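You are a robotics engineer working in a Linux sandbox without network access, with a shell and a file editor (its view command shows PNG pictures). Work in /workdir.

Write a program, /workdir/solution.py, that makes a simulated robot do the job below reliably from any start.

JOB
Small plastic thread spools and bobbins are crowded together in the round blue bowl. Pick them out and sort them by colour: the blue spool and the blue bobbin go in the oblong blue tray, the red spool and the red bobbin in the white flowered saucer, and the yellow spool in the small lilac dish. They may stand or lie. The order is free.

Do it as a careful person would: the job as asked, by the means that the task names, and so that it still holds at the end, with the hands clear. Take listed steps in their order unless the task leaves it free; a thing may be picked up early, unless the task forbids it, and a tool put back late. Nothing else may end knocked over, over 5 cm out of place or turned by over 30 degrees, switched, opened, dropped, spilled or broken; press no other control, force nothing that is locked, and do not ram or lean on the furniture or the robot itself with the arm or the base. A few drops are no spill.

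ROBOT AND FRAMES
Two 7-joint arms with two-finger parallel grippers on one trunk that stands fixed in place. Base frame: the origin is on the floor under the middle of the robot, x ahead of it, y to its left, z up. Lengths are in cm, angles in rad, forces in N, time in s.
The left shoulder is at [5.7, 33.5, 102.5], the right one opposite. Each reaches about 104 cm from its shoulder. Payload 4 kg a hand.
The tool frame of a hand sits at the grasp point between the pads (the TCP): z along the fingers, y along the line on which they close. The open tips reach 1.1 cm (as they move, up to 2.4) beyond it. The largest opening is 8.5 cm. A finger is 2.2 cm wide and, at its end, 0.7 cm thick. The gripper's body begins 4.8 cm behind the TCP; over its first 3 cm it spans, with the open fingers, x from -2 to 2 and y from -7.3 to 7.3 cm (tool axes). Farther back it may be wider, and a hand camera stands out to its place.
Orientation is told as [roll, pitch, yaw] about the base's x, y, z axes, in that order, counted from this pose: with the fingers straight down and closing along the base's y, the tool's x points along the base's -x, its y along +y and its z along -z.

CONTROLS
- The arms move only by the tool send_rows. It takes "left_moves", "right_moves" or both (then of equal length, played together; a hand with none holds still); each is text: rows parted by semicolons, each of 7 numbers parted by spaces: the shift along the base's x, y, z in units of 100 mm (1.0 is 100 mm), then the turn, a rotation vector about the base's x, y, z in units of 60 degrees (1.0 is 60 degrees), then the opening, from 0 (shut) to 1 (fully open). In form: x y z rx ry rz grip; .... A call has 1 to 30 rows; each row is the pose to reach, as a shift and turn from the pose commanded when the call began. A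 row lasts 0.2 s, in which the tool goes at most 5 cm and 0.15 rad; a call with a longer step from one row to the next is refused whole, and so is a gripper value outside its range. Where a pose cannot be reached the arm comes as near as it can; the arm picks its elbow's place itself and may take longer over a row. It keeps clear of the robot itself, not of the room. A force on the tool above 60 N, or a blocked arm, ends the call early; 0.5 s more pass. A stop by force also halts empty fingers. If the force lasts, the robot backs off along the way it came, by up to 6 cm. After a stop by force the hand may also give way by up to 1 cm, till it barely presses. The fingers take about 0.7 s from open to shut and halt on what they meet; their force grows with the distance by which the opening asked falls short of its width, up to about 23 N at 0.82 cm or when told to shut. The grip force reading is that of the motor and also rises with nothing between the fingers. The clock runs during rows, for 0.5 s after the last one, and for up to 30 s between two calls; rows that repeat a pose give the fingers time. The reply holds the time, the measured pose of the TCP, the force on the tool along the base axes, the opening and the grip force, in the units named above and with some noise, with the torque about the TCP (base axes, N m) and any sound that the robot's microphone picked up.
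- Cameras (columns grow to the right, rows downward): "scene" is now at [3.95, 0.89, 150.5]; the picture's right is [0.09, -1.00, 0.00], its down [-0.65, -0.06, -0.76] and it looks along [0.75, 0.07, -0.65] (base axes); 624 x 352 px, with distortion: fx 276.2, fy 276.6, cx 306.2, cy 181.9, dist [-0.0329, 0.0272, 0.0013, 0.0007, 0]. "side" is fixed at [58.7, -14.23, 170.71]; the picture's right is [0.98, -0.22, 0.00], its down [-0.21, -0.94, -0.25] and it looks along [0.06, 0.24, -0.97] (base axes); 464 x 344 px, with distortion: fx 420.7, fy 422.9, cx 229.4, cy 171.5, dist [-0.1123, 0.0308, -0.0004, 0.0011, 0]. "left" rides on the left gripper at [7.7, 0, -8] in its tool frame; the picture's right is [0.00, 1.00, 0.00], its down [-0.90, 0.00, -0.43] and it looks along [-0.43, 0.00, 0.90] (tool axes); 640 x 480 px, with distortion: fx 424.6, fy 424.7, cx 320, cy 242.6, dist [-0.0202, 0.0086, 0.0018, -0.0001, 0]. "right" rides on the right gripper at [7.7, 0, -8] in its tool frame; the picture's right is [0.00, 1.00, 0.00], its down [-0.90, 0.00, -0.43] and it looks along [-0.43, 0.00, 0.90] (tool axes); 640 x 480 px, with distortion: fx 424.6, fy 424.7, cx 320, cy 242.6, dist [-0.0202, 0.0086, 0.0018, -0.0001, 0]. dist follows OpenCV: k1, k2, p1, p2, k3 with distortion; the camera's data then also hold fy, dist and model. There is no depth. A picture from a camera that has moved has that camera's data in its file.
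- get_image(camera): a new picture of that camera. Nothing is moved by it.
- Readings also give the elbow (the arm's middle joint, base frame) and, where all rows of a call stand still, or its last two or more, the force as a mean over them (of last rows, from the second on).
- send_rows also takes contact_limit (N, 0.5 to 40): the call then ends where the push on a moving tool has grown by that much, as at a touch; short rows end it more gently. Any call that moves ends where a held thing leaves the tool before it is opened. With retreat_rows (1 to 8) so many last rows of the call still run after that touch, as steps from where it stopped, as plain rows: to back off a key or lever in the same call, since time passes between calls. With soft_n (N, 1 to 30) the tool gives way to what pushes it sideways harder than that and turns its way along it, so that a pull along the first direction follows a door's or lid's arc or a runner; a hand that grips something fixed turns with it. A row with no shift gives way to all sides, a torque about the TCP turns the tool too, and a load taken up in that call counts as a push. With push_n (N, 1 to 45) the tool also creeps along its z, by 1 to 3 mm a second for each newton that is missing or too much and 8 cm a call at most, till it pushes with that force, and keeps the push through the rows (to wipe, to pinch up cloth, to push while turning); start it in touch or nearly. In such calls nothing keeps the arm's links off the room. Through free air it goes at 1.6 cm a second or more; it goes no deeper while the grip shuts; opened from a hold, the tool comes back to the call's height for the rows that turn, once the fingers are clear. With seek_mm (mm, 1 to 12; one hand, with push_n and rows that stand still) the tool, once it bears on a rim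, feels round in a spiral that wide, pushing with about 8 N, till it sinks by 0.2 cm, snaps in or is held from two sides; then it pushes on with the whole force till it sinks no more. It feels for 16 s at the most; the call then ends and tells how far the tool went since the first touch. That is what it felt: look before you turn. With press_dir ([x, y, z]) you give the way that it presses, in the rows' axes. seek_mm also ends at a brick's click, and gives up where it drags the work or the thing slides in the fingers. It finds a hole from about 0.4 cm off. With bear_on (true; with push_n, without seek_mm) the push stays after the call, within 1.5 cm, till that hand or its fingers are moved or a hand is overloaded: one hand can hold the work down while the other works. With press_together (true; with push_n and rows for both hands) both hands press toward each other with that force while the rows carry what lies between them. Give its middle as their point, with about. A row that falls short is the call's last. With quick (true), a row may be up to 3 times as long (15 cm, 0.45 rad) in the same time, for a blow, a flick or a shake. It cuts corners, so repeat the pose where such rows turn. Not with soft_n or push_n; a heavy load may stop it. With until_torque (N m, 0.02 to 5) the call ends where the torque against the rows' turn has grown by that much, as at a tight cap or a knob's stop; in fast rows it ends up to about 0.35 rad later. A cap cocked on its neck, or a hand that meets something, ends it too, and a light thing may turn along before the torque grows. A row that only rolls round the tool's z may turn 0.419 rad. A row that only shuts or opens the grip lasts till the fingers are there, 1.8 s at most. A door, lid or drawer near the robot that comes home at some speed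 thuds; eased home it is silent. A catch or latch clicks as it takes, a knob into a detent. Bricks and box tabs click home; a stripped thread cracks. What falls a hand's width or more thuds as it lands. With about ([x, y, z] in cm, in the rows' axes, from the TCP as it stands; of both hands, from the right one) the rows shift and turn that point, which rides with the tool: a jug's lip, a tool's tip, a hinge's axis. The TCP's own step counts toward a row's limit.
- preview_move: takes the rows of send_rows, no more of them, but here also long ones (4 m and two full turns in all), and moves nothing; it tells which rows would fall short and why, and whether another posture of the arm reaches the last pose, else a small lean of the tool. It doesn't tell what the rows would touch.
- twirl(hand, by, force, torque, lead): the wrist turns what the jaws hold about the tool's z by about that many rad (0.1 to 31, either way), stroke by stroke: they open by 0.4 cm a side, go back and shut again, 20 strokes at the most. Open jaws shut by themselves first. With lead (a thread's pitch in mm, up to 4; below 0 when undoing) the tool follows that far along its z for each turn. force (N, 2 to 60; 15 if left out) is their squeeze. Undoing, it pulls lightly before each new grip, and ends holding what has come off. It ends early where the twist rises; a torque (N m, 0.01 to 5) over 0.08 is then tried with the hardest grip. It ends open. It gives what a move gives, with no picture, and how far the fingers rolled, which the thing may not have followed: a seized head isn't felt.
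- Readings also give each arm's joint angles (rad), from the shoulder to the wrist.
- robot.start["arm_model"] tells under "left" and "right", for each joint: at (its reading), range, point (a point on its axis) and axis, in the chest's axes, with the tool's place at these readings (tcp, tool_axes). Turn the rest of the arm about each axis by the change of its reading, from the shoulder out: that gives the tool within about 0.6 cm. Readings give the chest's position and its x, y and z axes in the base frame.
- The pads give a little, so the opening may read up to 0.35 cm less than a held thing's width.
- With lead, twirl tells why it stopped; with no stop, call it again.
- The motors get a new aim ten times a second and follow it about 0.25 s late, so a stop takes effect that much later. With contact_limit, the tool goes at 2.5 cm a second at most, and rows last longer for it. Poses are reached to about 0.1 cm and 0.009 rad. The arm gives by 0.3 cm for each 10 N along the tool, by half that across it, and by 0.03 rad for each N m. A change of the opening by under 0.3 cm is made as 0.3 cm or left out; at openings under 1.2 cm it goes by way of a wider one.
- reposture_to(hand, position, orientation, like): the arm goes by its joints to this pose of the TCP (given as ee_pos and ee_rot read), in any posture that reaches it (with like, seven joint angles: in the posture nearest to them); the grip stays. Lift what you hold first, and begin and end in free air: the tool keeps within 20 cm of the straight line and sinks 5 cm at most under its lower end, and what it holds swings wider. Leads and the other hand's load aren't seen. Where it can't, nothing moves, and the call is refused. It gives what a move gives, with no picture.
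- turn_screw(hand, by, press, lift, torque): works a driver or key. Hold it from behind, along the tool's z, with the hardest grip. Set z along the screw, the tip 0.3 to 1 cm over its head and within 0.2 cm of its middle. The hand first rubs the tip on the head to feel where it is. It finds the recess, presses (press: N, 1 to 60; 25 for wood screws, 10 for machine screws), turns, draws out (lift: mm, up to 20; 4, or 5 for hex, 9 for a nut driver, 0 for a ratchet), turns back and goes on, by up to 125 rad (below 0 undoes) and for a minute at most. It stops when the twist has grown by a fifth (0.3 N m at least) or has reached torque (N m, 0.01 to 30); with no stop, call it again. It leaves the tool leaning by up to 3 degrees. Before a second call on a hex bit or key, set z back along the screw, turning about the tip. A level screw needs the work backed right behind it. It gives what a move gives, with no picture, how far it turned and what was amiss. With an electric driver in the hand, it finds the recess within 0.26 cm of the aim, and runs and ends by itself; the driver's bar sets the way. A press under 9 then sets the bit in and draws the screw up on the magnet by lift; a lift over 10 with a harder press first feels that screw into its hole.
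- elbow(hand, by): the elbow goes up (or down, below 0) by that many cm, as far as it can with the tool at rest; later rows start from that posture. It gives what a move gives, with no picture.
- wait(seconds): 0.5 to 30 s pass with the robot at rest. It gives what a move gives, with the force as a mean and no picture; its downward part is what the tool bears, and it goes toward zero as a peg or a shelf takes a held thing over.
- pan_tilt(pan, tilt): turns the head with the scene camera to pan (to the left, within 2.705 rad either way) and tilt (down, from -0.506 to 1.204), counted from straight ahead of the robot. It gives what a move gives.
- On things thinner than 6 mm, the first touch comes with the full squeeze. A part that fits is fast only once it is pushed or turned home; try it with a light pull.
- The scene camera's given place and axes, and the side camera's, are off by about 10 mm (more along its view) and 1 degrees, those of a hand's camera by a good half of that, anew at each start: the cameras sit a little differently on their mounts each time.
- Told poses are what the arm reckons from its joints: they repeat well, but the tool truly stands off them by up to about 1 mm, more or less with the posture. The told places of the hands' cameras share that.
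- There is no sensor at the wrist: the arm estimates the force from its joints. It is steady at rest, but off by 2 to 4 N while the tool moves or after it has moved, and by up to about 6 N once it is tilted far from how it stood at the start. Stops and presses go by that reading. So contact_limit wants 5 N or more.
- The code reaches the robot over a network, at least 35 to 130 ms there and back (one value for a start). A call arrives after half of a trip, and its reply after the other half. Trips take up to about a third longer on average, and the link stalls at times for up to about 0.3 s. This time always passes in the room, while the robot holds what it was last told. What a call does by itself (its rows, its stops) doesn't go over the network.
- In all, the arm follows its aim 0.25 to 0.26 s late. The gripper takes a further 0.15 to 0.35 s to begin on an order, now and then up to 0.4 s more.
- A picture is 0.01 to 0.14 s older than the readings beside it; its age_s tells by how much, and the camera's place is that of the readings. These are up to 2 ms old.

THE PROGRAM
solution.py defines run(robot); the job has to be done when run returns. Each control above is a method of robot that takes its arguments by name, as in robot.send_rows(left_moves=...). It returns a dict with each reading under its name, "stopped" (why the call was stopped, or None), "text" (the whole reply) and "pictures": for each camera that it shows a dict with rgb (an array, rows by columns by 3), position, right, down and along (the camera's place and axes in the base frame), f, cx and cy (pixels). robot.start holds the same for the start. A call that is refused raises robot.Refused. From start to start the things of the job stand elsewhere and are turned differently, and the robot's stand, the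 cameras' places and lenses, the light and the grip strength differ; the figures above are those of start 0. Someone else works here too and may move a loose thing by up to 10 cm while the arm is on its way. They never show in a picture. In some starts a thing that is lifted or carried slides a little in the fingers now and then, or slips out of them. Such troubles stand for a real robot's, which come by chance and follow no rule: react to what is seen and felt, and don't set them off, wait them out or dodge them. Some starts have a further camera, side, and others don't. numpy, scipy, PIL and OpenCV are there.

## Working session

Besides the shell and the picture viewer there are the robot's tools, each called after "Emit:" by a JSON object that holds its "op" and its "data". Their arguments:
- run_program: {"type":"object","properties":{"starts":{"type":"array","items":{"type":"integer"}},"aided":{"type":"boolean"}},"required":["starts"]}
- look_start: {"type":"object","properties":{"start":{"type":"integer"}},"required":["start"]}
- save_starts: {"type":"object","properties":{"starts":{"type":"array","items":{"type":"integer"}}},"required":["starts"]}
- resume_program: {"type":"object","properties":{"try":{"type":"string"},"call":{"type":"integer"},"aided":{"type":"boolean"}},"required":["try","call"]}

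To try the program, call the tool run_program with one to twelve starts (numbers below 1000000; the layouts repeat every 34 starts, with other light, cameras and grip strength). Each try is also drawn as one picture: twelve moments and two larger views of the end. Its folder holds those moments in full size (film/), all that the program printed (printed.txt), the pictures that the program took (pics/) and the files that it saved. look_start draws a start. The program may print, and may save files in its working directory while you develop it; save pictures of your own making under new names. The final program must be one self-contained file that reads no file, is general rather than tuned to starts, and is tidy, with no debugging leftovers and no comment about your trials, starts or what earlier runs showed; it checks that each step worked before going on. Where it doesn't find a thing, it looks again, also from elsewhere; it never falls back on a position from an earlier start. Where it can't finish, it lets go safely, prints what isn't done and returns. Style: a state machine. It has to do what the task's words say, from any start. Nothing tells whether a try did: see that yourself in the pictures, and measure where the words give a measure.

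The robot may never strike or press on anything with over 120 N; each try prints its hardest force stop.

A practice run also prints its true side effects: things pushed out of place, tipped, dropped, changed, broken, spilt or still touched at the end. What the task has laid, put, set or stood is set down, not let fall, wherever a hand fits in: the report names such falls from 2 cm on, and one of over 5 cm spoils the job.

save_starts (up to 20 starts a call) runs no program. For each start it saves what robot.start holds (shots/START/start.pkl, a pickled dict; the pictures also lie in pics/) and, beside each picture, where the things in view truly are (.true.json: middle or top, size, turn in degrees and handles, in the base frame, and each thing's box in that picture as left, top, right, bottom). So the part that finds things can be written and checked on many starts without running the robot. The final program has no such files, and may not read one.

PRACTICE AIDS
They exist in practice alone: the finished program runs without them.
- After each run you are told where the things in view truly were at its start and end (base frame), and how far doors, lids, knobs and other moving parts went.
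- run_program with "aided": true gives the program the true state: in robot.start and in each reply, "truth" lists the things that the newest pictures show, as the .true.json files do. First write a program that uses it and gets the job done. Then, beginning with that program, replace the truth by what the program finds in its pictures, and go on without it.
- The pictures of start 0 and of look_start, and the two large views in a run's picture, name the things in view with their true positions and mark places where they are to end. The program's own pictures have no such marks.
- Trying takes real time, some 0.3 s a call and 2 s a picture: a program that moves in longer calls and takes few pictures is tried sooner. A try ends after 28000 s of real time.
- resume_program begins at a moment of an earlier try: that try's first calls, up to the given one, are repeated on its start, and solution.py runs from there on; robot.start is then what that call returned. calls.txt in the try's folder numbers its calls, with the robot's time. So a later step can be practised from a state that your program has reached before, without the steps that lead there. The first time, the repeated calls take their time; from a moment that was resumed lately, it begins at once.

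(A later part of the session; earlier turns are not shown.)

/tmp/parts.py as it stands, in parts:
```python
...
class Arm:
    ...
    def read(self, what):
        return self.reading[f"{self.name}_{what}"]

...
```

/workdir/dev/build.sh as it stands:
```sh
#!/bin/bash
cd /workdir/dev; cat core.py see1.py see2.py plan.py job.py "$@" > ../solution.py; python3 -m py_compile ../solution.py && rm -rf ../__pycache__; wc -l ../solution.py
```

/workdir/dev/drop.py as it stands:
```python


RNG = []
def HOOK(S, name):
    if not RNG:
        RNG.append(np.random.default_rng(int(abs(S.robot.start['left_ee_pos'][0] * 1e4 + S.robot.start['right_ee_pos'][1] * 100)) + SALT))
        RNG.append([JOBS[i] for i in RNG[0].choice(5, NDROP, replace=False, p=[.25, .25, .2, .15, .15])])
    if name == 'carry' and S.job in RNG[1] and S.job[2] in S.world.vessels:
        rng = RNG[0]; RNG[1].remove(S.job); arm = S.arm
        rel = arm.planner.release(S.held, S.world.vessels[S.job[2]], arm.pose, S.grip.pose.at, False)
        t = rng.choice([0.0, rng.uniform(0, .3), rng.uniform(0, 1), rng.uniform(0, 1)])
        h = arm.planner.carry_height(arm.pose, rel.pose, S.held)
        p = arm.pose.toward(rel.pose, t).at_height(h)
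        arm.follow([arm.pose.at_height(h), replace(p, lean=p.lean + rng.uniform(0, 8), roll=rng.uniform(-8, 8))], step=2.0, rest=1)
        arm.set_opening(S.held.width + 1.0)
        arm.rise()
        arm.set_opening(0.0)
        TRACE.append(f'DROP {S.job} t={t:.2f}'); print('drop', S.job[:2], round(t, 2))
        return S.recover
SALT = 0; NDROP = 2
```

View /tmp/v/m.png

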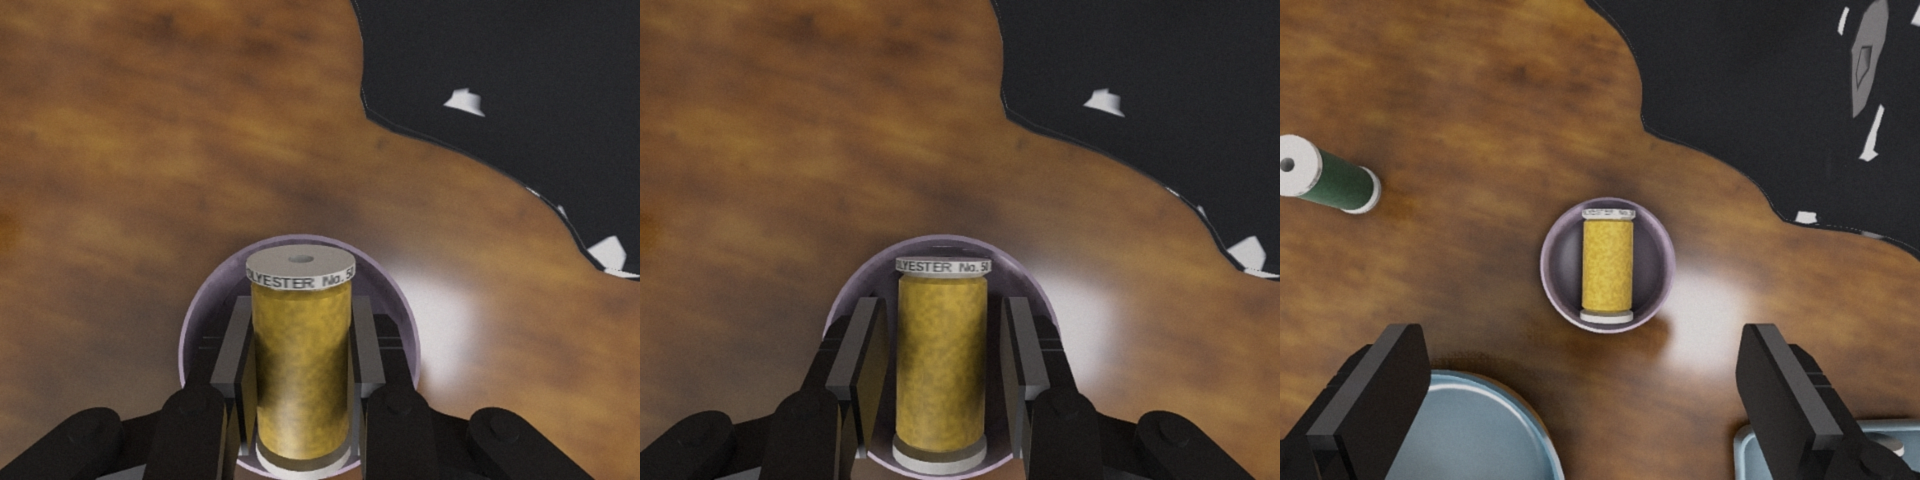

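```bash
cd /workdir; dev/build.sh devlog.py
```

```text
1473 ../solution.py
```

Emit:
{"op": "run_program", "data": {"starts": [35,36,37,38,39,40,41,42,43,44,45,46]}}

```text
start 35: the program ran to its end; ended at 227 s after 121 calls; force stops 0; side effects: none; picture: runs/016_start35/film.png
truly, at the start (base frame, cm): thread spool middle [64.4, -7.9, 78.1], turned -90.0 degrees; bobbin tray top [70.0, -23.8, 75.2], turned 16.0 degrees; thread spool middle [64.4, -2.5, 78.1], turned -90.0 degrees; pin saucer top [66.9, 19.6, 75.6], turned 110.0 degrees; thread spool middle [66.7, -5.2, 78.1], turned -90.0 degrees; lilac dish top [76.9, -12.4, 75.4], turned -176.0 degrees; wound bobbin middle [61.5, -6.8, 76.0], turned -90.0 degrees; wound bobbin middle [61.5, -3.6, 76.0], turned -90.0 degrees; flowered saucer middle [66.9, 19.6, 76.4], turned 110.0 degrees; button bowl middle [64.0, -5.2, 76.7], turned -90.0 degrees; bobbin tray middle [70.0, -23.8, 75.8], turned 16.0 degrees; thread spool middle [77.5, 4.8, 77.7], turned -90.0 degrees; lint roller middle [85.0, 32.0, 77.6], turned -87.0 degrees; lilac dish middle [76.9, -12.4, 76.1], turned -176.0 degrees
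truly, at the end (base frame, cm): thread spool middle [70.9, -26.3, 78.1], turned -151.0 degrees; bobbin tray top [70.0, -23.8, 75.2], turned 16.0 degrees; thread spool middle [66.9, 21.4, 78.4], turned -32.0 degrees; pin saucer top [66.9, 19.6, 75.6], turned 110.0 degrees; thread spool middle [77.0, -12.4, 78.1], turned -74.0 degrees; lilac dish top [76.9, -12.4, 75.4], turned -176.0 degrees; wound bobbin middle [69.7, -22.9, 76.0], turned -16.0 degrees; wound bobbin middle [67.1, 17.7, 76.2], turned -100.0 degrees; bobbin tray middle [70.0, -23.8, 75.8], turned 16.0 degrees; flowered saucer middle [66.9, 19.6, 76.4], turned 110.0 degrees
All five are sorted.

start 36: the program ran to its end; ended at 233 s after 126 calls; force stops 0; side effects: none; picture: runs/016_start36/film.png
truly, at the start (base frame, cm): thread spool middle [64.4, 2.1, 78.1], turned -90.0 degrees; bobbin tray top [67.8, -13.6, 75.2], turned 50.0 degrees; thread spool middle [64.4, 7.5, 78.1], turned -90.0 degrees; pin saucer top [65.1, 30.9, 75.6], turned 71.0 degrees; thread spool middle [66.7, 4.8, 78.1], turned -90.0 degrees; lilac dish top [77.0, -0.2, 75.4], turned -90.0 degrees; wound bobbin middle [61.5, 3.2, 76.0], turned -90.0 degrees; wound bobbin middle [61.5, 6.4, 76.0], turned -90.0 degrees; bobbin tray middle [67.8, -13.6, 75.8], turned 50.0 degrees; button bowl middle [64.0, 4.8, 76.7], turned -90.0 degrees; flowered saucer middle [65.1, 30.9, 76.4], turned 71.0 degrees; lilac dish middle [77.0, -0.2, 76.1], turned -90.0 degrees; thread spool middle [77.5, 14.8, 77.7], turned -90.0 degrees
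truly, at the end (base frame, cm): thread spool middle [68.9, -16.0, 78.1], turned -127.0 degrees; bobbin tray top [67.8, -13.6, 75.2], turned 50.0 degrees; thread spool middle [65.0, 32.7, 78.4], turned -23.0 degrees; pin saucer top [65.1, 30.9, 75.6], turned 71.0 degrees; thread spool middle [77.0, -0.3, 78.1], turned -115.0 degrees; lilac dish top [77.0, -0.2, 75.4], turned -90.0 degrees; wound bobbin middle [66.0, -12.1, 76.0], turned -167.0 degrees; wound bobbin middle [65.2, 29.0, 76.2], turned -109.0 degrees; flowered saucer middle [65.1, 30.9, 76.4], turned 71.0 degrees; bobbin tray middle [67.8, -13.6, 75.8], turned 50.0 degrees
All five are sorted.

start 37: the program ran to its end; ended at 242 s after 131 calls; force stops 0; side effects: none; picture: runs/016_start37/film.png
truly, at the start (base frame, cm): thread spool middle [69.4, -2.9, 78.1], turned -90.0 degrees; bobbin tray top [78.7, -16.3, 75.2], turned 42.0 degrees; thread spool middle [69.4, 2.5, 78.1], turned -90.0 degrees; pin saucer top [75.9, 20.7, 75.6], turned -174.0 degrees; thread spool middle [71.7, -0.2, 78.1], turned -90.0 degrees; lilac dish top [81.6, -2.4, 75.4], turned -110.0 degrees; wound bobbin middle [66.5, -1.8, 76.0], turned -90.0 degrees; wound bobbin middle [66.5, 1.4, 76.0], turned -90.0 degrees; flowered saucer middle [75.9, 20.7, 76.4], turned -174.0 degrees; button bowl middle [69.0, -0.2, 76.7], turned -90.0 degrees; thread spool middle [82.5, 9.8, 77.7], turned -90.0 degrees; bobbin tray middle [78.7, -16.3, 75.8], turned 42.0 degrees; lilac dish middle [81.6, -2.4, 76.1], turned -110.0 degrees
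truly, at the end (base frame, cm): thread spool middle [80.0, -18.0, 78.1], turned -139.0 degrees; bobbin tray top [78.7, -16.3, 75.2], turned 42.0 degrees; thread spool middle [75.9, 22.5, 78.4], turned -30.0 degrees; pin saucer top [75.9, 20.7, 75.6], turned -174.0 degrees; thread spool middle [81.6, -2.2, 78.1], turned -68.0 degrees; lilac dish top [81.6, -2.4, 75.4], turned -110.0 degrees; wound bobbin middle [77.0, -14.3, 76.0], turned -159.0 degrees; wound bobbin middle [74.6, 19.7, 76.2], turned 9.0 degrees; flowered saucer middle [75.9, 20.7, 76.4], turned -174.0 degrees
All five are sorted.

start 38: the program ran to its end; ended at 205 s after 114 calls; force stops 0; side effects: none; picture: runs/016_start38/film.png
truly, at the start (base frame, cm): thread spool middle [64.4, 2.1, 78.1], turned -90.0 degrees; bobbin tray top [69.8, -11.2, 75.2], turned -79.0 degrees; thread spool middle [64.4, 7.5, 78.1], turned -90.0 degrees; pin saucer top [66.2, 30.3, 75.6], turned -165.0 degrees; thread spool middle [66.7, 4.8, 78.1], turned -90.0 degrees; lilac dish top [75.5, 0.5, 75.4], turned 92.0 degrees; wound bobbin middle [61.5, 3.2, 76.0], turned -90.0 degrees; wound bobbin middle [61.5, 6.4, 76.0], turned -90.0 degrees; flowered saucer middle [66.2, 30.3, 76.4], turned -165.0 degrees; button bowl middle [64.0, 4.8, 76.7], turned -90.0 degrees; bobbin tray middle [69.8, -11.2, 75.8], turned -79.0 degrees; thread spool middle [77.5, 14.8, 77.7], turned -90.0 degrees
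truly, at the end (base frame, cm): thread spool middle [69.9, -12.5, 78.1], turned -141.0 degrees; bobbin tray top [69.8, -11.2, 75.2], turned -79.0 degrees; thread spool middle [66.2, 32.3, 78.4], turned -22.0 degrees; pin saucer top [66.2, 30.3, 75.6], turned -165.0 degrees; thread spool middle [75.4, 0.4, 78.1], turned -115.0 degrees; lilac dish top [75.5, 0.5, 75.4], turned 92.0 degrees; wound bobbin middle [66.7, -11.7, 76.0], turned -109.0 degrees; wound bobbin middle [66.0, 28.4, 76.2], turned -135.0 degrees; flowered saucer middle [66.2, 30.3, 76.4], turned -165.0 degrees
All five are sorted.

start 39: the program ran to its end; ended at 210 s after 114 calls; force stops 0; side effects: none; picture: runs/016_start39/film.png
truly, at the start (base frame, cm): thread spool middle [64.4, 2.1, 78.1], turned -90.0 degrees; bobbin tray top [70.0, -16.9, 75.2], turned 155.0 degrees; thread spool middle [64.4, 7.5, 78.1], turned -90.0 degrees; pin saucer top [64.2, 26.8, 75.6], turned 166.0 degrees; thread spool middle [66.7, 4.8, 78.1], turned -90.0 degrees; lilac dish top [77.0, -0.2, 75.4], turned -90.0 degrees; wound bobbin middle [61.5, 3.2, 76.0], turned -90.0 degrees; wound bobbin middle [61.5, 6.4, 76.0], turned -90.0 degrees; bobbin tray middle [70.0, -16.9, 75.8], turned 155.0 degrees; button bowl middle [64.0, 4.8, 76.7], turned -90.0 degrees; flowered saucer middle [64.2, 26.8, 76.4], turned 166.0 degrees; lilac dish middle [77.0, -0.2, 76.1], turned -90.0 degrees
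truly, at the end (base frame, cm): thread spool middle [70.5, -18.4, 78.1], turned -144.0 degrees; bobbin tray top [70.0, -16.9, 75.2], turned 155.0 degrees; thread spool middle [64.2, 28.7, 78.4], turned -34.0 degrees; pin saucer top [64.2, 26.8, 75.6], turned 166.0 degrees; thread spool middle [77.1, -0.3, 78.1], turned -115.0 degrees; lilac dish top [77.0, -0.2, 75.4], turned -90.0 degrees; wound bobbin middle [71.3, -13.9, 76.0], turned -57.0 degrees; wound bobbin middle [64.1, 24.9, 76.2], turned -123.0 degrees; flowered saucer middle [64.2, 26.8, 76.4], turned 166.0 degrees; bobbin tray middle [70.0, -16.9, 75.8], turned 155.0 degrees
All five are sorted.

start 40: the program ran to its end; ended at 219 s after 118 calls; force stops 0; side effects: none; picture: runs/016_start40/film.png
truly, at the start (base frame, cm): thread spool middle [69.4, -2.9, 78.1], turned -90.0 degrees; bobbin tray top [77.5, -21.6, 75.2], turned -8.0 degrees; thread spool middle [69.4, 2.5, 78.1], turned -90.0 degrees; pin saucer top [70.5, 23.1, 75.6], turned -121.0 degrees; thread spool middle [71.7, -0.2, 78.1], turned -90.0 degrees; lilac dish top [81.4, -2.8, 75.4], turned -95.0 degrees; wound bobbin middle [66.5, -1.8, 76.0], turned -90.0 degrees; wound bobbin middle [66.5, 1.4, 76.0], turned -90.0 degrees; flowered saucer middle [70.5, 23.1, 76.4], turned -121.0 degrees; button bowl middle [69.0, -0.2, 76.7], turned -90.0 degrees
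truly, at the end (base frame, cm): thread spool middle [77.0, -24.1, 78.1], turned -151.0 degrees; bobbin tray top [77.5, -21.6, 75.2], turned -8.0 degrees; thread spool middle [70.4, 24.9, 78.4], turned -29.0 degrees; pin saucer top [70.5, 23.1, 75.6], turned -121.0 degrees; thread spool middle [81.5, -2.8, 78.1], turned -68.0 degrees; lilac dish top [81.4, -2.8, 75.4], turned -95.0 degrees; wound bobbin middle [77.7, -19.2, 76.0], turned -47.0 degrees; wound bobbin middle [70.4, 21.1, 76.2], turned -126.0 degrees; flowered saucer middle [70.5, 23.1, 76.4], turned -121.0 degrees
All five are sorted.

start 41: the program ran to its end; ended at 237 s after 128 calls; force stops 0; side effects: none; picture: runs/016_start41/film.png
truly, at the start (base frame, cm): thread spool middle [74.4, -7.9, 78.1], turned -90.0 degrees; bobbin tray top [76.9, -27.8, 75.2], turned 45.0 degrees; thread spool middle [74.4, -2.5, 78.1], turned -90.0 degrees; pin saucer top [77.6, 18.0, 75.6], turned -28.0 degrees; thread spool middle [76.7, -5.2, 78.1], turned -90.0 degrees; lilac dish top [86.8, -15.7, 75.4], turned -78.0 degrees; wound bobbin middle [71.5, -6.8, 76.0], turned -90.0 degrees; wound bobbin middle [71.5, -3.6, 76.0], turned -90.0 degrees; flowered saucer middle [77.6, 18.0, 76.4], turned -28.0 degrees
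truly, at the end (base frame, cm): thread spool middle [77.7, -30.4, 78.1], turned -156.0 degrees; bobbin tray top [76.9, -27.8, 75.2], turned 45.0 degrees; thread spool middle [77.5, 19.8, 78.4], turned -39.0 degrees; pin saucer top [77.6, 18.0, 75.6], turned -28.0 degrees; thread spool middle [86.8, -15.7, 78.1], turned -78.0 degrees; lilac dish top [86.8, -15.7, 75.4], turned -78.0 degrees; wound bobbin middle [76.0, -27.1, 76.0], turned -154.0 degrees; wound bobbin middle [76.2, 16.6, 76.2], turned -4.0 degrees; bobbin tray middle [76.9, -27.8, 75.8], turned 45.0 degrees
All five are sorted.

start 42: the program ran to its end; ended at 248 s after 130 calls; force stops 0; side effects: none; picture: runs/016_start42/film.png
truly, at the start (base frame, cm): thread spool middle [69.4, -7.9, 78.1], turned -90.0 degrees; bobbin tray top [75.3, -28.2, 75.2], turned -40.0 degrees; thread spool middle [69.4, -2.5, 78.1], turned -90.0 degrees; pin saucer top [69.4, 14.4, 75.6], turned 11.0 degrees; thread spool middle [71.7, -5.2, 78.1], turned -90.0 degrees; lilac dish top [80.8, -12.1, 75.4], turned -101.0 degrees; wound bobbin middle [66.5, -6.8, 76.0], turned -90.0 degrees; wound bobbin middle [66.5, -3.6, 76.0], turned -90.0 degrees; bobbin tray middle [75.3, -28.2, 75.8], turned -40.0 degrees; flowered saucer middle [69.4, 14.4, 76.4], turned 11.0 degrees; button bowl middle [69.0, -5.2, 76.7], turned -90.0 degrees; lilac dish middle [80.8, -12.1, 76.1], turned -101.0 degrees; thread spool middle [82.5, 4.8, 77.7], turned -90.0 degrees
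truly, at the end (base frame, cm): thread spool middle [75.4, -29.6, 78.1], turned -147.0 degrees; bobbin tray top [75.3, -28.2, 75.2], turned -40.0 degrees; thread spool middle [69.2, 16.2, 78.4], turned -44.0 degrees; pin saucer top [69.4, 14.4, 75.6], turned 11.0 degrees; thread spool middle [80.7, -12.0, 78.1], turned -74.0 degrees; lilac dish top [80.8, -12.1, 75.4], turned -101.0 degrees; wound bobbin middle [77.2, -25.6, 76.0], turned -67.0 degrees; wound bobbin middle [70.7, 12.8, 76.2], turned -75.0 degrees; bobbin tray middle [75.3, -28.2, 75.8], turned -40.0 degrees; flowered saucer middle [69.4, 14.4, 76.4], turned 11.0 degrees
All five are sorted.

start 43: the program ran to its end; ended at 242 s after 128 calls; force stops 0; side effects: none; picture: runs/016_start43/film.png
truly, at the start (base frame, cm): thread spool middle [64.4, 2.1, 78.1], turned -90.0 degrees; bobbin tray top [64.3, -14.5, 75.2], turned -94.0 degrees; thread spool middle [64.4, 7.5, 78.1], turned -90.0 degrees; pin saucer top [67.3, 21.0, 75.6], turned -179.0 degrees; thread spool middle [66.7, 4.8, 78.1], turned -90.0 degrees; lilac dish top [77.1, -3.8, 75.4], turned -4.0 degrees; wound bobbin middle [61.5, 3.2, 76.0], turned -90.0 degrees; wound bobbin middle [61.5, 6.4, 76.0], turned -90.0 degrees; flowered saucer middle [67.3, 21.0, 76.4], turned -179.0 degrees; button bowl middle [64.0, 4.8, 76.7], turned -90.0 degrees; thread spool middle [77.5, 14.8, 77.7], turned -90.0 degrees; bobbin tray middle [64.3, -14.5, 75.8], turned -94.0 degrees; lint roller middle [85.0, 42.0, 77.6], turned -87.0 degrees
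truly, at the end (base frame, cm): thread spool middle [64.4, -15.9, 78.1], turned -142.0 degrees; bobbin tray top [64.4, -14.5, 75.2], turned -94.0 degrees; thread spool middle [67.3, 22.9, 78.4], turned -31.0 degrees; pin saucer top [67.3, 21.0, 75.6], turned -179.0 degrees; thread spool middle [77.2, -4.0, 78.1], turned -68.0 degrees; lilac dish top [77.1, -3.8, 75.4], turned -4.0 degrees; wound bobbin middle [67.5, -14.8, 76.0], turned 179.0 degrees; wound bobbin middle [67.4, 19.1, 76.2], turned -128.0 degrees; flowered saucer middle [67.3, 21.0, 76.4], turned -179.0 degrees; bobbin tray middle [64.4, -14.5, 75.8], turned -94.0 degrees
All five are sorted.

start 44: the program ran to its end; ended at 219 s after 118 calls; force stops 0; side effects: none; picture: runs/016_start44/film.png
truly, at the start (base frame, cm): thread spool middle [69.4, -7.9, 78.1], turned -90.0 degrees; bobbin tray top [72.2, -24.6, 75.2], turned 55.0 degrees; thread spool middle [69.4, -2.5, 78.1], turned -90.0 degrees; pin saucer top [75.5, 20.9, 75.6], turned 113.0 degrees; thread spool middle [71.7, -5.2, 78.1], turned -90.0 degrees; lilac dish top [82.0, -10.2, 75.4], turned -90.0 degrees; wound bobbin middle [66.5, -6.8, 76.0], turned -90.0 degrees; wound bobbin middle [66.5, -3.6, 76.0], turned -90.0 degrees; flowered saucer middle [75.5, 20.9, 76.4], turned 113.0 degrees; button bowl middle [69.0, -5.2, 76.7], turned -90.0 degrees; bobbin tray middle [72.2, -24.6, 75.8], turned 55.0 degrees; thread spool middle [82.5, 4.8, 77.7], turned -90.0 degrees
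truly, at the end (base frame, cm): thread spool middle [72.6, -26.3, 78.1], turned -152.0 degrees; bobbin tray top [72.2, -24.6, 75.2], turned 55.0 degrees; thread spool middle [75.6, 22.9, 78.4], turned -37.0 degrees; pin saucer top [75.5, 20.9, 75.6], turned 113.0 degrees; thread spool middle [82.0, -10.2, 78.1], turned -73.0 degrees; lilac dish top [82.0, -10.2, 75.4], turned -90.0 degrees; wound bobbin middle [69.5, -22.6, 76.0], turned -154.0 degrees; wound bobbin middle [75.4, 19.0, 76.2], turned -115.0 degrees; bobbin tray middle [72.2, -24.6, 75.8], turned 55.0 degrees; flowered saucer middle [75.5, 20.9, 76.4], turned 113.0 degrees
All five are sorted.

start 45: the program ran to its end; ended at 219 s after 116 calls; force stops 0; side effects: none; picture: runs/016_start45/film.png
truly, at the start (base frame, cm): thread spool middle [64.4, -2.9, 78.1], turned -90.0 degrees; bobbin tray top [70.4, -26.9, 75.2], turned 21.0 degrees; thread spool middle [64.4, 2.5, 78.1], turned -90.0 degrees; pin saucer top [64.2, 18.5, 75.6], turned -94.0 degrees; thread spool middle [66.7, -0.2, 78.1], turned -90.0 degrees; lilac dish top [77.0, -5.2, 75.4], turned -90.0 degrees; wound bobbin middle [61.5, -1.8, 76.0], turned -90.0 degrees; wound bobbin middle [61.5, 1.4, 76.0], turned -90.0 degrees; flowered saucer middle [64.2, 18.5, 76.4], turned -94.0 degrees; button bowl middle [64.0, -0.2, 76.7], turned -90.0 degrees; thread spool middle [77.5, 9.8, 77.7], turned -90.0 degrees; bobbin tray middle [70.4, -26.9, 75.8], turned 21.0 degrees; lilac dish middle [77.0, -5.2, 76.1], turned -90.0 degrees; lint roller middle [85.0, 37.0, 77.6], turned -87.0 degrees
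truly, at the end (base frame, cm): thread spool middle [71.4, -29.1, 78.1], turned -155.0 degrees; bobbin tray top [70.4, -26.9, 75.2], turned 21.0 degrees; thread spool middle [64.1, 20.3, 78.4], turned -43.0 degrees; pin saucer top [64.1, 18.5, 75.6], turned -95.0 degrees; thread spool middle [77.0, -5.2, 78.1], turned -68.0 degrees; lilac dish top [77.0, -5.2, 75.4], turned -90.0 degrees; wound bobbin middle [69.6, -24.9, 76.0], turned 174.0 degrees; wound bobbin middle [64.0, 16.3, 76.2], turned -132.0 degrees; bobbin tray middle [70.4, -26.9, 75.8], turned 21.0 degrees; flowered saucer middle [64.1, 18.5, 76.4], turned -95.0 degrees
All five are sorted.

start 46: the program ran to its end; ended at 224 s after 117 calls; force stops 0; side effects: none; picture: runs/016_start46/film.png
truly, at the start (base frame, cm): thread spool middle [74.4, -2.9, 78.1], turned -90.0 degrees; bobbin tray top [76.0, -14.7, 75.2], turned 172.0 degrees; thread spool middle [74.4, 2.5, 78.1], turned -90.0 degrees; pin saucer top [80.1, 27.8, 75.6], turned -10.0 degrees; thread spool middle [76.7, -0.2, 78.1], turned -90.0 degrees; lilac dish top [87.0, -5.2, 75.4], turned -90.0 degrees; wound bobbin middle [71.5, -1.8, 76.0], turned -90.0 degrees; wound bobbin middle [71.5, 1.4, 76.0], turned -90.0 degrees; bobbin tray middle [76.0, -14.7, 75.8], turned 172.0 degrees; button bowl middle [74.0, -0.2, 76.7], turned -90.0 degrees; flowered saucer middle [80.1, 27.8, 76.4], turned -10.0 degrees; thread spool middle [87.5, 9.8, 77.7], turned -90.0 degrees
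truly, at the end (base frame, cm): thread spool middle [75.7, -17.3, 78.1], turned -137.0 degrees; bobbin tray top [76.1, -14.8, 75.2], turned 172.0 degrees; thread spool middle [80.0, 29.4, 78.4], turned -28.0 degrees; pin saucer top [80.0, 27.8, 75.6], turned -10.0 degrees; thread spool middle [86.9, -5.3, 78.1], turned -84.0 degrees; lilac dish top [87.0, -5.2, 75.4], turned -90.0 degrees; wound bobbin middle [76.1, -12.3, 76.0], turned -37.0 degrees; wound bobbin middle [78.6, 26.2, 76.2], turned -28.0 degrees; flowered saucer middle [80.0, 27.8, 76.4], turned -10.0 degrees
All five are sorted.
```

```bash
cd /workdir; cat /tmp/dist.py; python3 /tmp/dist.py runs/016_* | cut -c1-330
```

```text
exec(open('/workdir/dev/data.py').read())
for run in sys.argv[1:]:
    L,lens,z=load3(run); T=open(run+'/trace.txt').read().split('\n')
    st=Counter(l.split()[0] for l in T if l and l[0]!=' ')
    print(os.path.basename(run),'z',round(z,2),{k:v for k,v in st.items() if k not in('choose','survey') and v!=5})
    seen={}
    for i,e in enumerate(L):
        if not e['truth']: continue
        for t in e['truth']:
            if t['name'] in NAMES and 'centre' in t:
                c=np.array(t['centre'])
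                if t['name'] in seen and np.linalg.norm(seen[t['name']]-c)>0.15: print('    moved',i,e['tag'],t['name'],(c-seen[t['name']]))
                seen[t['name']]=c
        if e['held']:
            P=Pose(**e['pose']); k,c,a=e['held']
            TT=[(cc-P.place(c),t) for kk,cc,t in true_reels(e) if kk==k]
            if not TT: continue
            d,t=min(TT,key=lambda x:np.linalg.norm(x[0]))
            if np.linalg.norm(d)>0.28 or t['tilt']>3: print('    held',i,e['tag'],k,'off (world)',d,'(tool)',d@P.axes,'tilt',t['tilt'])
    for l in T:
        if 'stopped' in l and 'as much as was asked' not in l or "['" in l: print('   ',l[:20],l[l.find(' q ')+38:][:200])
016_start35 z 74.9 {'inspect': 1, 'check': 1}
016_start36 z 75.0 {'approach': 7, 'hover': 6, 'descend': 6, 'grasp': 6, 'inspect': 1, 'check': 1}
016_start37 z 74.98 {'approach': 7, 'hover': 6, 'descend': 6, 'grasp': 6, 'inspect': 2, 'check': 1}
016_start38 z 75.05 {'check': 1}
016_start39 z 74.94 {'check': 1}
016_start40 z 74.97 {'inspect': 1, 'check': 1}
016_start41 z 74.86 {'approach': 7, 'hover': 6, 'descend': 6, 'grasp': 6, 'inspect': 1, 'check': 1}
016_start42 z 74.88 {'approach': 7, 'hover': 6, 'descend': 6, 'grasp': 6, 'inspect': 2, 'check': 1}
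016_start43 z 74.97 {'approach': 7, 'hover': 6, 'descend': 6, 'grasp': 6, 'inspect': 1, 'check': 1}
016_start44 z 74.95 {'inspect': 1, 'check': 1}
016_start45 z 74.82 {'check': 1}
016_start46 z 74.91 {'inspect': 1, 'check': 1}
```

View /workdir/runs/016_start42/film.png

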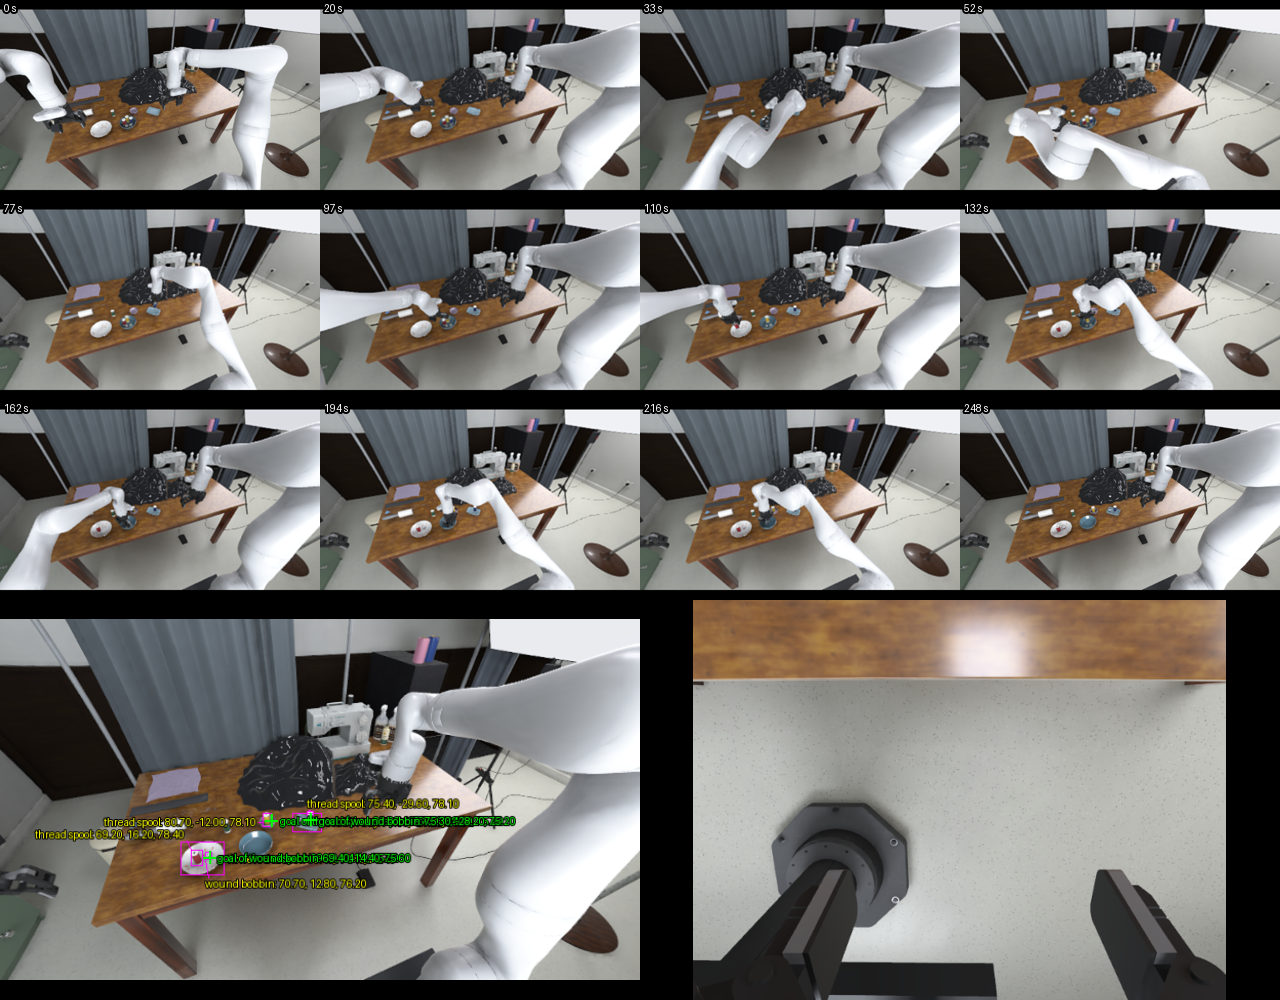

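```bash
cd /workdir; for s in 36 37 41 42 43; do python3 - runs/016_start$s <<'E'
import sys,re
L=[re.sub(r' q \[[^\]]*\]','',l) for l in open(sys.argv[1]+'/trace.txt').read().split('\n') if 'cpu' not in l and not l.strip().startswith('V ')]
idx=[i for i,l in enumerate(L) if l and l[0]!=' ']
for a,b,h in zip(idx[2:],idx[3:],idx):
    if L[a].startswith('grasp') and L[b].startswith('choose'):
        print(sys.argv[1])
        for x in L[h:b+6]: print(x[:200].replace("'",''))
E
done
```

```text
runs/016_start36
hover (bobbin, blue, tray) right
    180.2 send right pos [61.34, 3.08, 84.55] open 2.92 F [-1.3, -0.3, 1.3]  
    pic 31
      W b blue [61.5, 3.2, 76.0] | s green [77.5, 14.8, 77.7] | s blue [68.9, -16.1, 77.9] | s red [65.1, 32.7, 78.3] | s yellow [77.1, -0.4, 78.1] | b red [65.2, 29.0, 76.2]
      G [61.35  3.09 78.12] b30 l5 r-0 o2.9 c0.58
descend (bobbin, blue, tray) right
    183.7 send right pos [61.37, 3.11, 78.1] open 2.92 F [-1.2, 0.3, 0.6]  
grasp (bobbin, blue, tray) right
    185.5 send right pos [61.37, 3.12, 78.13] open 0.0 F [-1.2, 0.4, 0.6]  
    187.3 send right pos [61.38, 3.12, 78.14] open 2.89 F [-1.1, 0.4, 0.6]  
    188.9 send right pos [61.43, 3.12, 84.56] open 2.89 F [0.2, -0.7, -1.5]  
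choose (bobbin, blue, tray) right
approach (bobbin, blue, tray) right
    190.8 send right pos [58.47, 1.18, 89.99] open 8.5 F [0.9, -0.7, -0.2]  
    pic 32
      W s green [77.5, 14.8, 77.7] | s blue [68.9, -16.1, 77.9] | s red [65.1, 32.7, 78.3] | s yellow [76.9, -0.4, 78.1] | b red [65.2, 29.0, 76.2] | b None [65.0, 3.9, 76.0]
choose (bobbin, blue, tray) right
runs/016_start37
hover (bobbin, red, saucer) left
    152.6 send left pos [66.58, 1.67, 84.39] open 2.93 F [1.3, -0.4, 0.3]  
    pic 26
      W b None [66.4, -1.6, 76.0] | b red [66.4, 1.6, 76.0] | s green [82.5, 9.9, 77.7] | s blue [80.0, -17.8, 77.9] | s red [75.9, 22.6, 78.3] | s yellow [81.6, -2.1, 78.1]
      G [66.58  1.67 78.01] b-50 l0 r0 o2.9 c0.36
descend (bobbin, red, saucer) left
    156.0 send left pos [66.57, 1.72, 77.93] open 2.93 F [2.4, 0.4, 1.8]  
grasp (bobbin, red, saucer) left
    157.6 send left pos [66.57, 1.72, 77.92] open 0.0 F [2.2, 0.4, 1.7]  
    159.2 send left pos [66.57, 1.72, 77.93] open 2.88 F [2.3, 0.4, 1.8]  
    160.8 send left pos [66.53, 1.62, 84.49] open 2.88 F [-0.7, -0.8, -1.5]  
choose (bobbin, red, saucer) left
approach (bobbin, red, saucer) left
    163.3 send left pos [63.22, 3.29, 89.95] open 8.51 F [0.8, -1.9, -1.4]  
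    pic 27
      W b None [66.5, -1.6, 76.0] | s green [82.5, 9.9, 77.7] | s blue [80.0, -17.8, 77.9] | s red [75.9, 22.6, 78.3] | s yellow [81.6, -2.1, 78.1] | b None [71.2, -1.0, 76.0]
choose (bobbin, red, saucer) left
runs/016_start41
hover (bobbin, blue, tray) right
    183.1 send right pos [71.26, -6.86, 84.29] open 2.88 F [0.9, -0.8, 0.4]  
    pic 31
      W b blue [71.4, -6.8, 75.9] | s green [87.5, 4.7, 77.6] | s blue [77.6, -30.4, 77.8] | s red [77.4, 19.8, 78.2] | s yellow [86.7, -15.7, 78.0] | b red [76.1, 16.6, 76.1]
      G [71.33 -6.88 77.98] b30 l5 r-0 o2.9 c0.54
descend (bobbin, blue, tray) right
    186.5 send right pos [71.24, -6.87, 77.97] open 2.88 F [0.4, -0.7, 0.5]  
grasp (bobbin, blue, tray) right
    188.3 send right pos [71.24, -6.87, 77.97] open 0.0 F [0.5, -0.8, 0.6]  
    189.8 send right pos [71.24, -6.87, 77.97] open 2.88 F [0.5, -0.7, 0.5]  
    191.4 send right pos [71.18, -6.88, 84.4] open 2.88 F [0.9, -1.2, -1.1]  
choose (bobbin, blue, tray) right
approach (bobbin, blue, tray) right
    193.3 send right pos [67.98, -8.16, 89.84] open 8.53 F [0.5, -1.7, -0.8]  
    pic 32
      W s green [87.5, 4.7, 77.6] | s blue [77.6, -30.4, 77.8] | s red [77.4, 19.8, 78.2] | s yellow [86.7, -15.7, 78.0] | b red [76.1, 16.6, 76.1] | b None [74.4, -6.2, 75.9]
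choose (bobbin, blue, tray) right
runs/016_start42
hover (bobbin, blue, tray) right
    190.8 send right pos [66.29, -6.81, 84.36] open 2.92 F [-0.1, 0.2, 0.3]  
    pic 32
      W s green [82.2, 4.6, 77.6] | b blue [66.4, -6.8, 75.9] | s blue [75.3, -29.6, 77.8] | s red [69.0, 16.0, 78.2] | s yellow [80.4, -11.9, 78.0] | b red [70.6, 12.6, 76.1]
      G [66.41 -6.82 77.91] b30 l0 r-0 o2.9 c0.54
descend (bobbin, blue, tray) right
    194.4 send right pos [66.36, -6.86, 77.9] open 2.92 F [-0.7, 0.5, 1.7]  
grasp (bobbin, blue, tray) right
    196.1 send right pos [66.35, -6.86, 77.9] open 0.0 F [-0.6, 0.6, 1.7]  
    197.7 send right pos [66.35, -6.85, 77.9] open 2.89 F [-0.6, 0.5, 1.8]  
    199.4 send right pos [66.34, -6.84, 84.38] open 2.89 F [-0.3, 0.0, -0.6]  
choose (bobbin, blue, tray) right
approach (bobbin, blue, tray) right
    201.3 send right pos [63.03, -8.24, 89.87] open 8.52 F [-0.8, -0.3, -0.7]  
    pic 33
      W s green [82.2, 4.6, 77.6] | s blue [75.3, -29.6, 77.8] | s red [69.0, 16.0, 78.2] | s yellow [80.4, -11.9, 78.0] | b red [70.6, 12.6, 76.1] | b None [70.6, -4.3, 75.9]
choose (bobbin, blue, tray) right
runs/016_start43
hover (bobbin, blue, tray) right
    188.6 send right pos [61.62, 3.1, 84.43] open 2.88 F [1.2, 0.9, 0.5]  
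    pic 31
      W b blue [61.7, 3.0, 76.0] | s green [77.6, 14.6, 77.7] | s blue [64.4, -16.1, 77.9] | s red [67.4, 22.7, 78.3] | s yellow [77.3, -4.2, 78.1] | b red [67.5, 18.9, 76.2]
      G [61.75  3.08 78.09] b30 l-5 r-0 o2.9 c0.57
descend (bobbin, blue, tray) right
    192.0 send right pos [61.72, 3.14, 78.07] open 2.88 F [0.8, 2.3, -0.7]  
grasp (bobbin, blue, tray) right
    193.6 send right pos [61.73, 3.13, 78.08] open 0.0 F [0.6, 1.6, -0.6]  
    195.4 send right pos [61.72, 3.13, 78.07] open 2.88 F [0.4, 1.6, -0.6]  
    197.0 send right pos [61.67, 3.15, 84.5] open 2.88 F [0.6, 0.3, 0.7]  
choose (bobbin, blue, tray) right
approach (bobbin, blue, tray) right
    199.4 send right pos [58.58, 1.12, 89.91] open 8.49 F [1.2, 0.7, 1.7]  
    pic 32
      W s green [77.6, 14.6, 77.7] | s blue [64.4, -16.1, 77.9] | s red [67.4, 22.7, 78.3] | s yellow [77.3, -4.2, 78.1] | b red [67.5, 18.9, 76.2] | b None [64.6, 2.7, 76.0]
choose (bobbin, blue, tray) right
```

```bash
cd /workdir; sed -i 's/^SALT = 0/SALT = 1/' dev/drop.py; dev/build.sh devlog.py drop.py
```

```text
1493 ../solution.py
```

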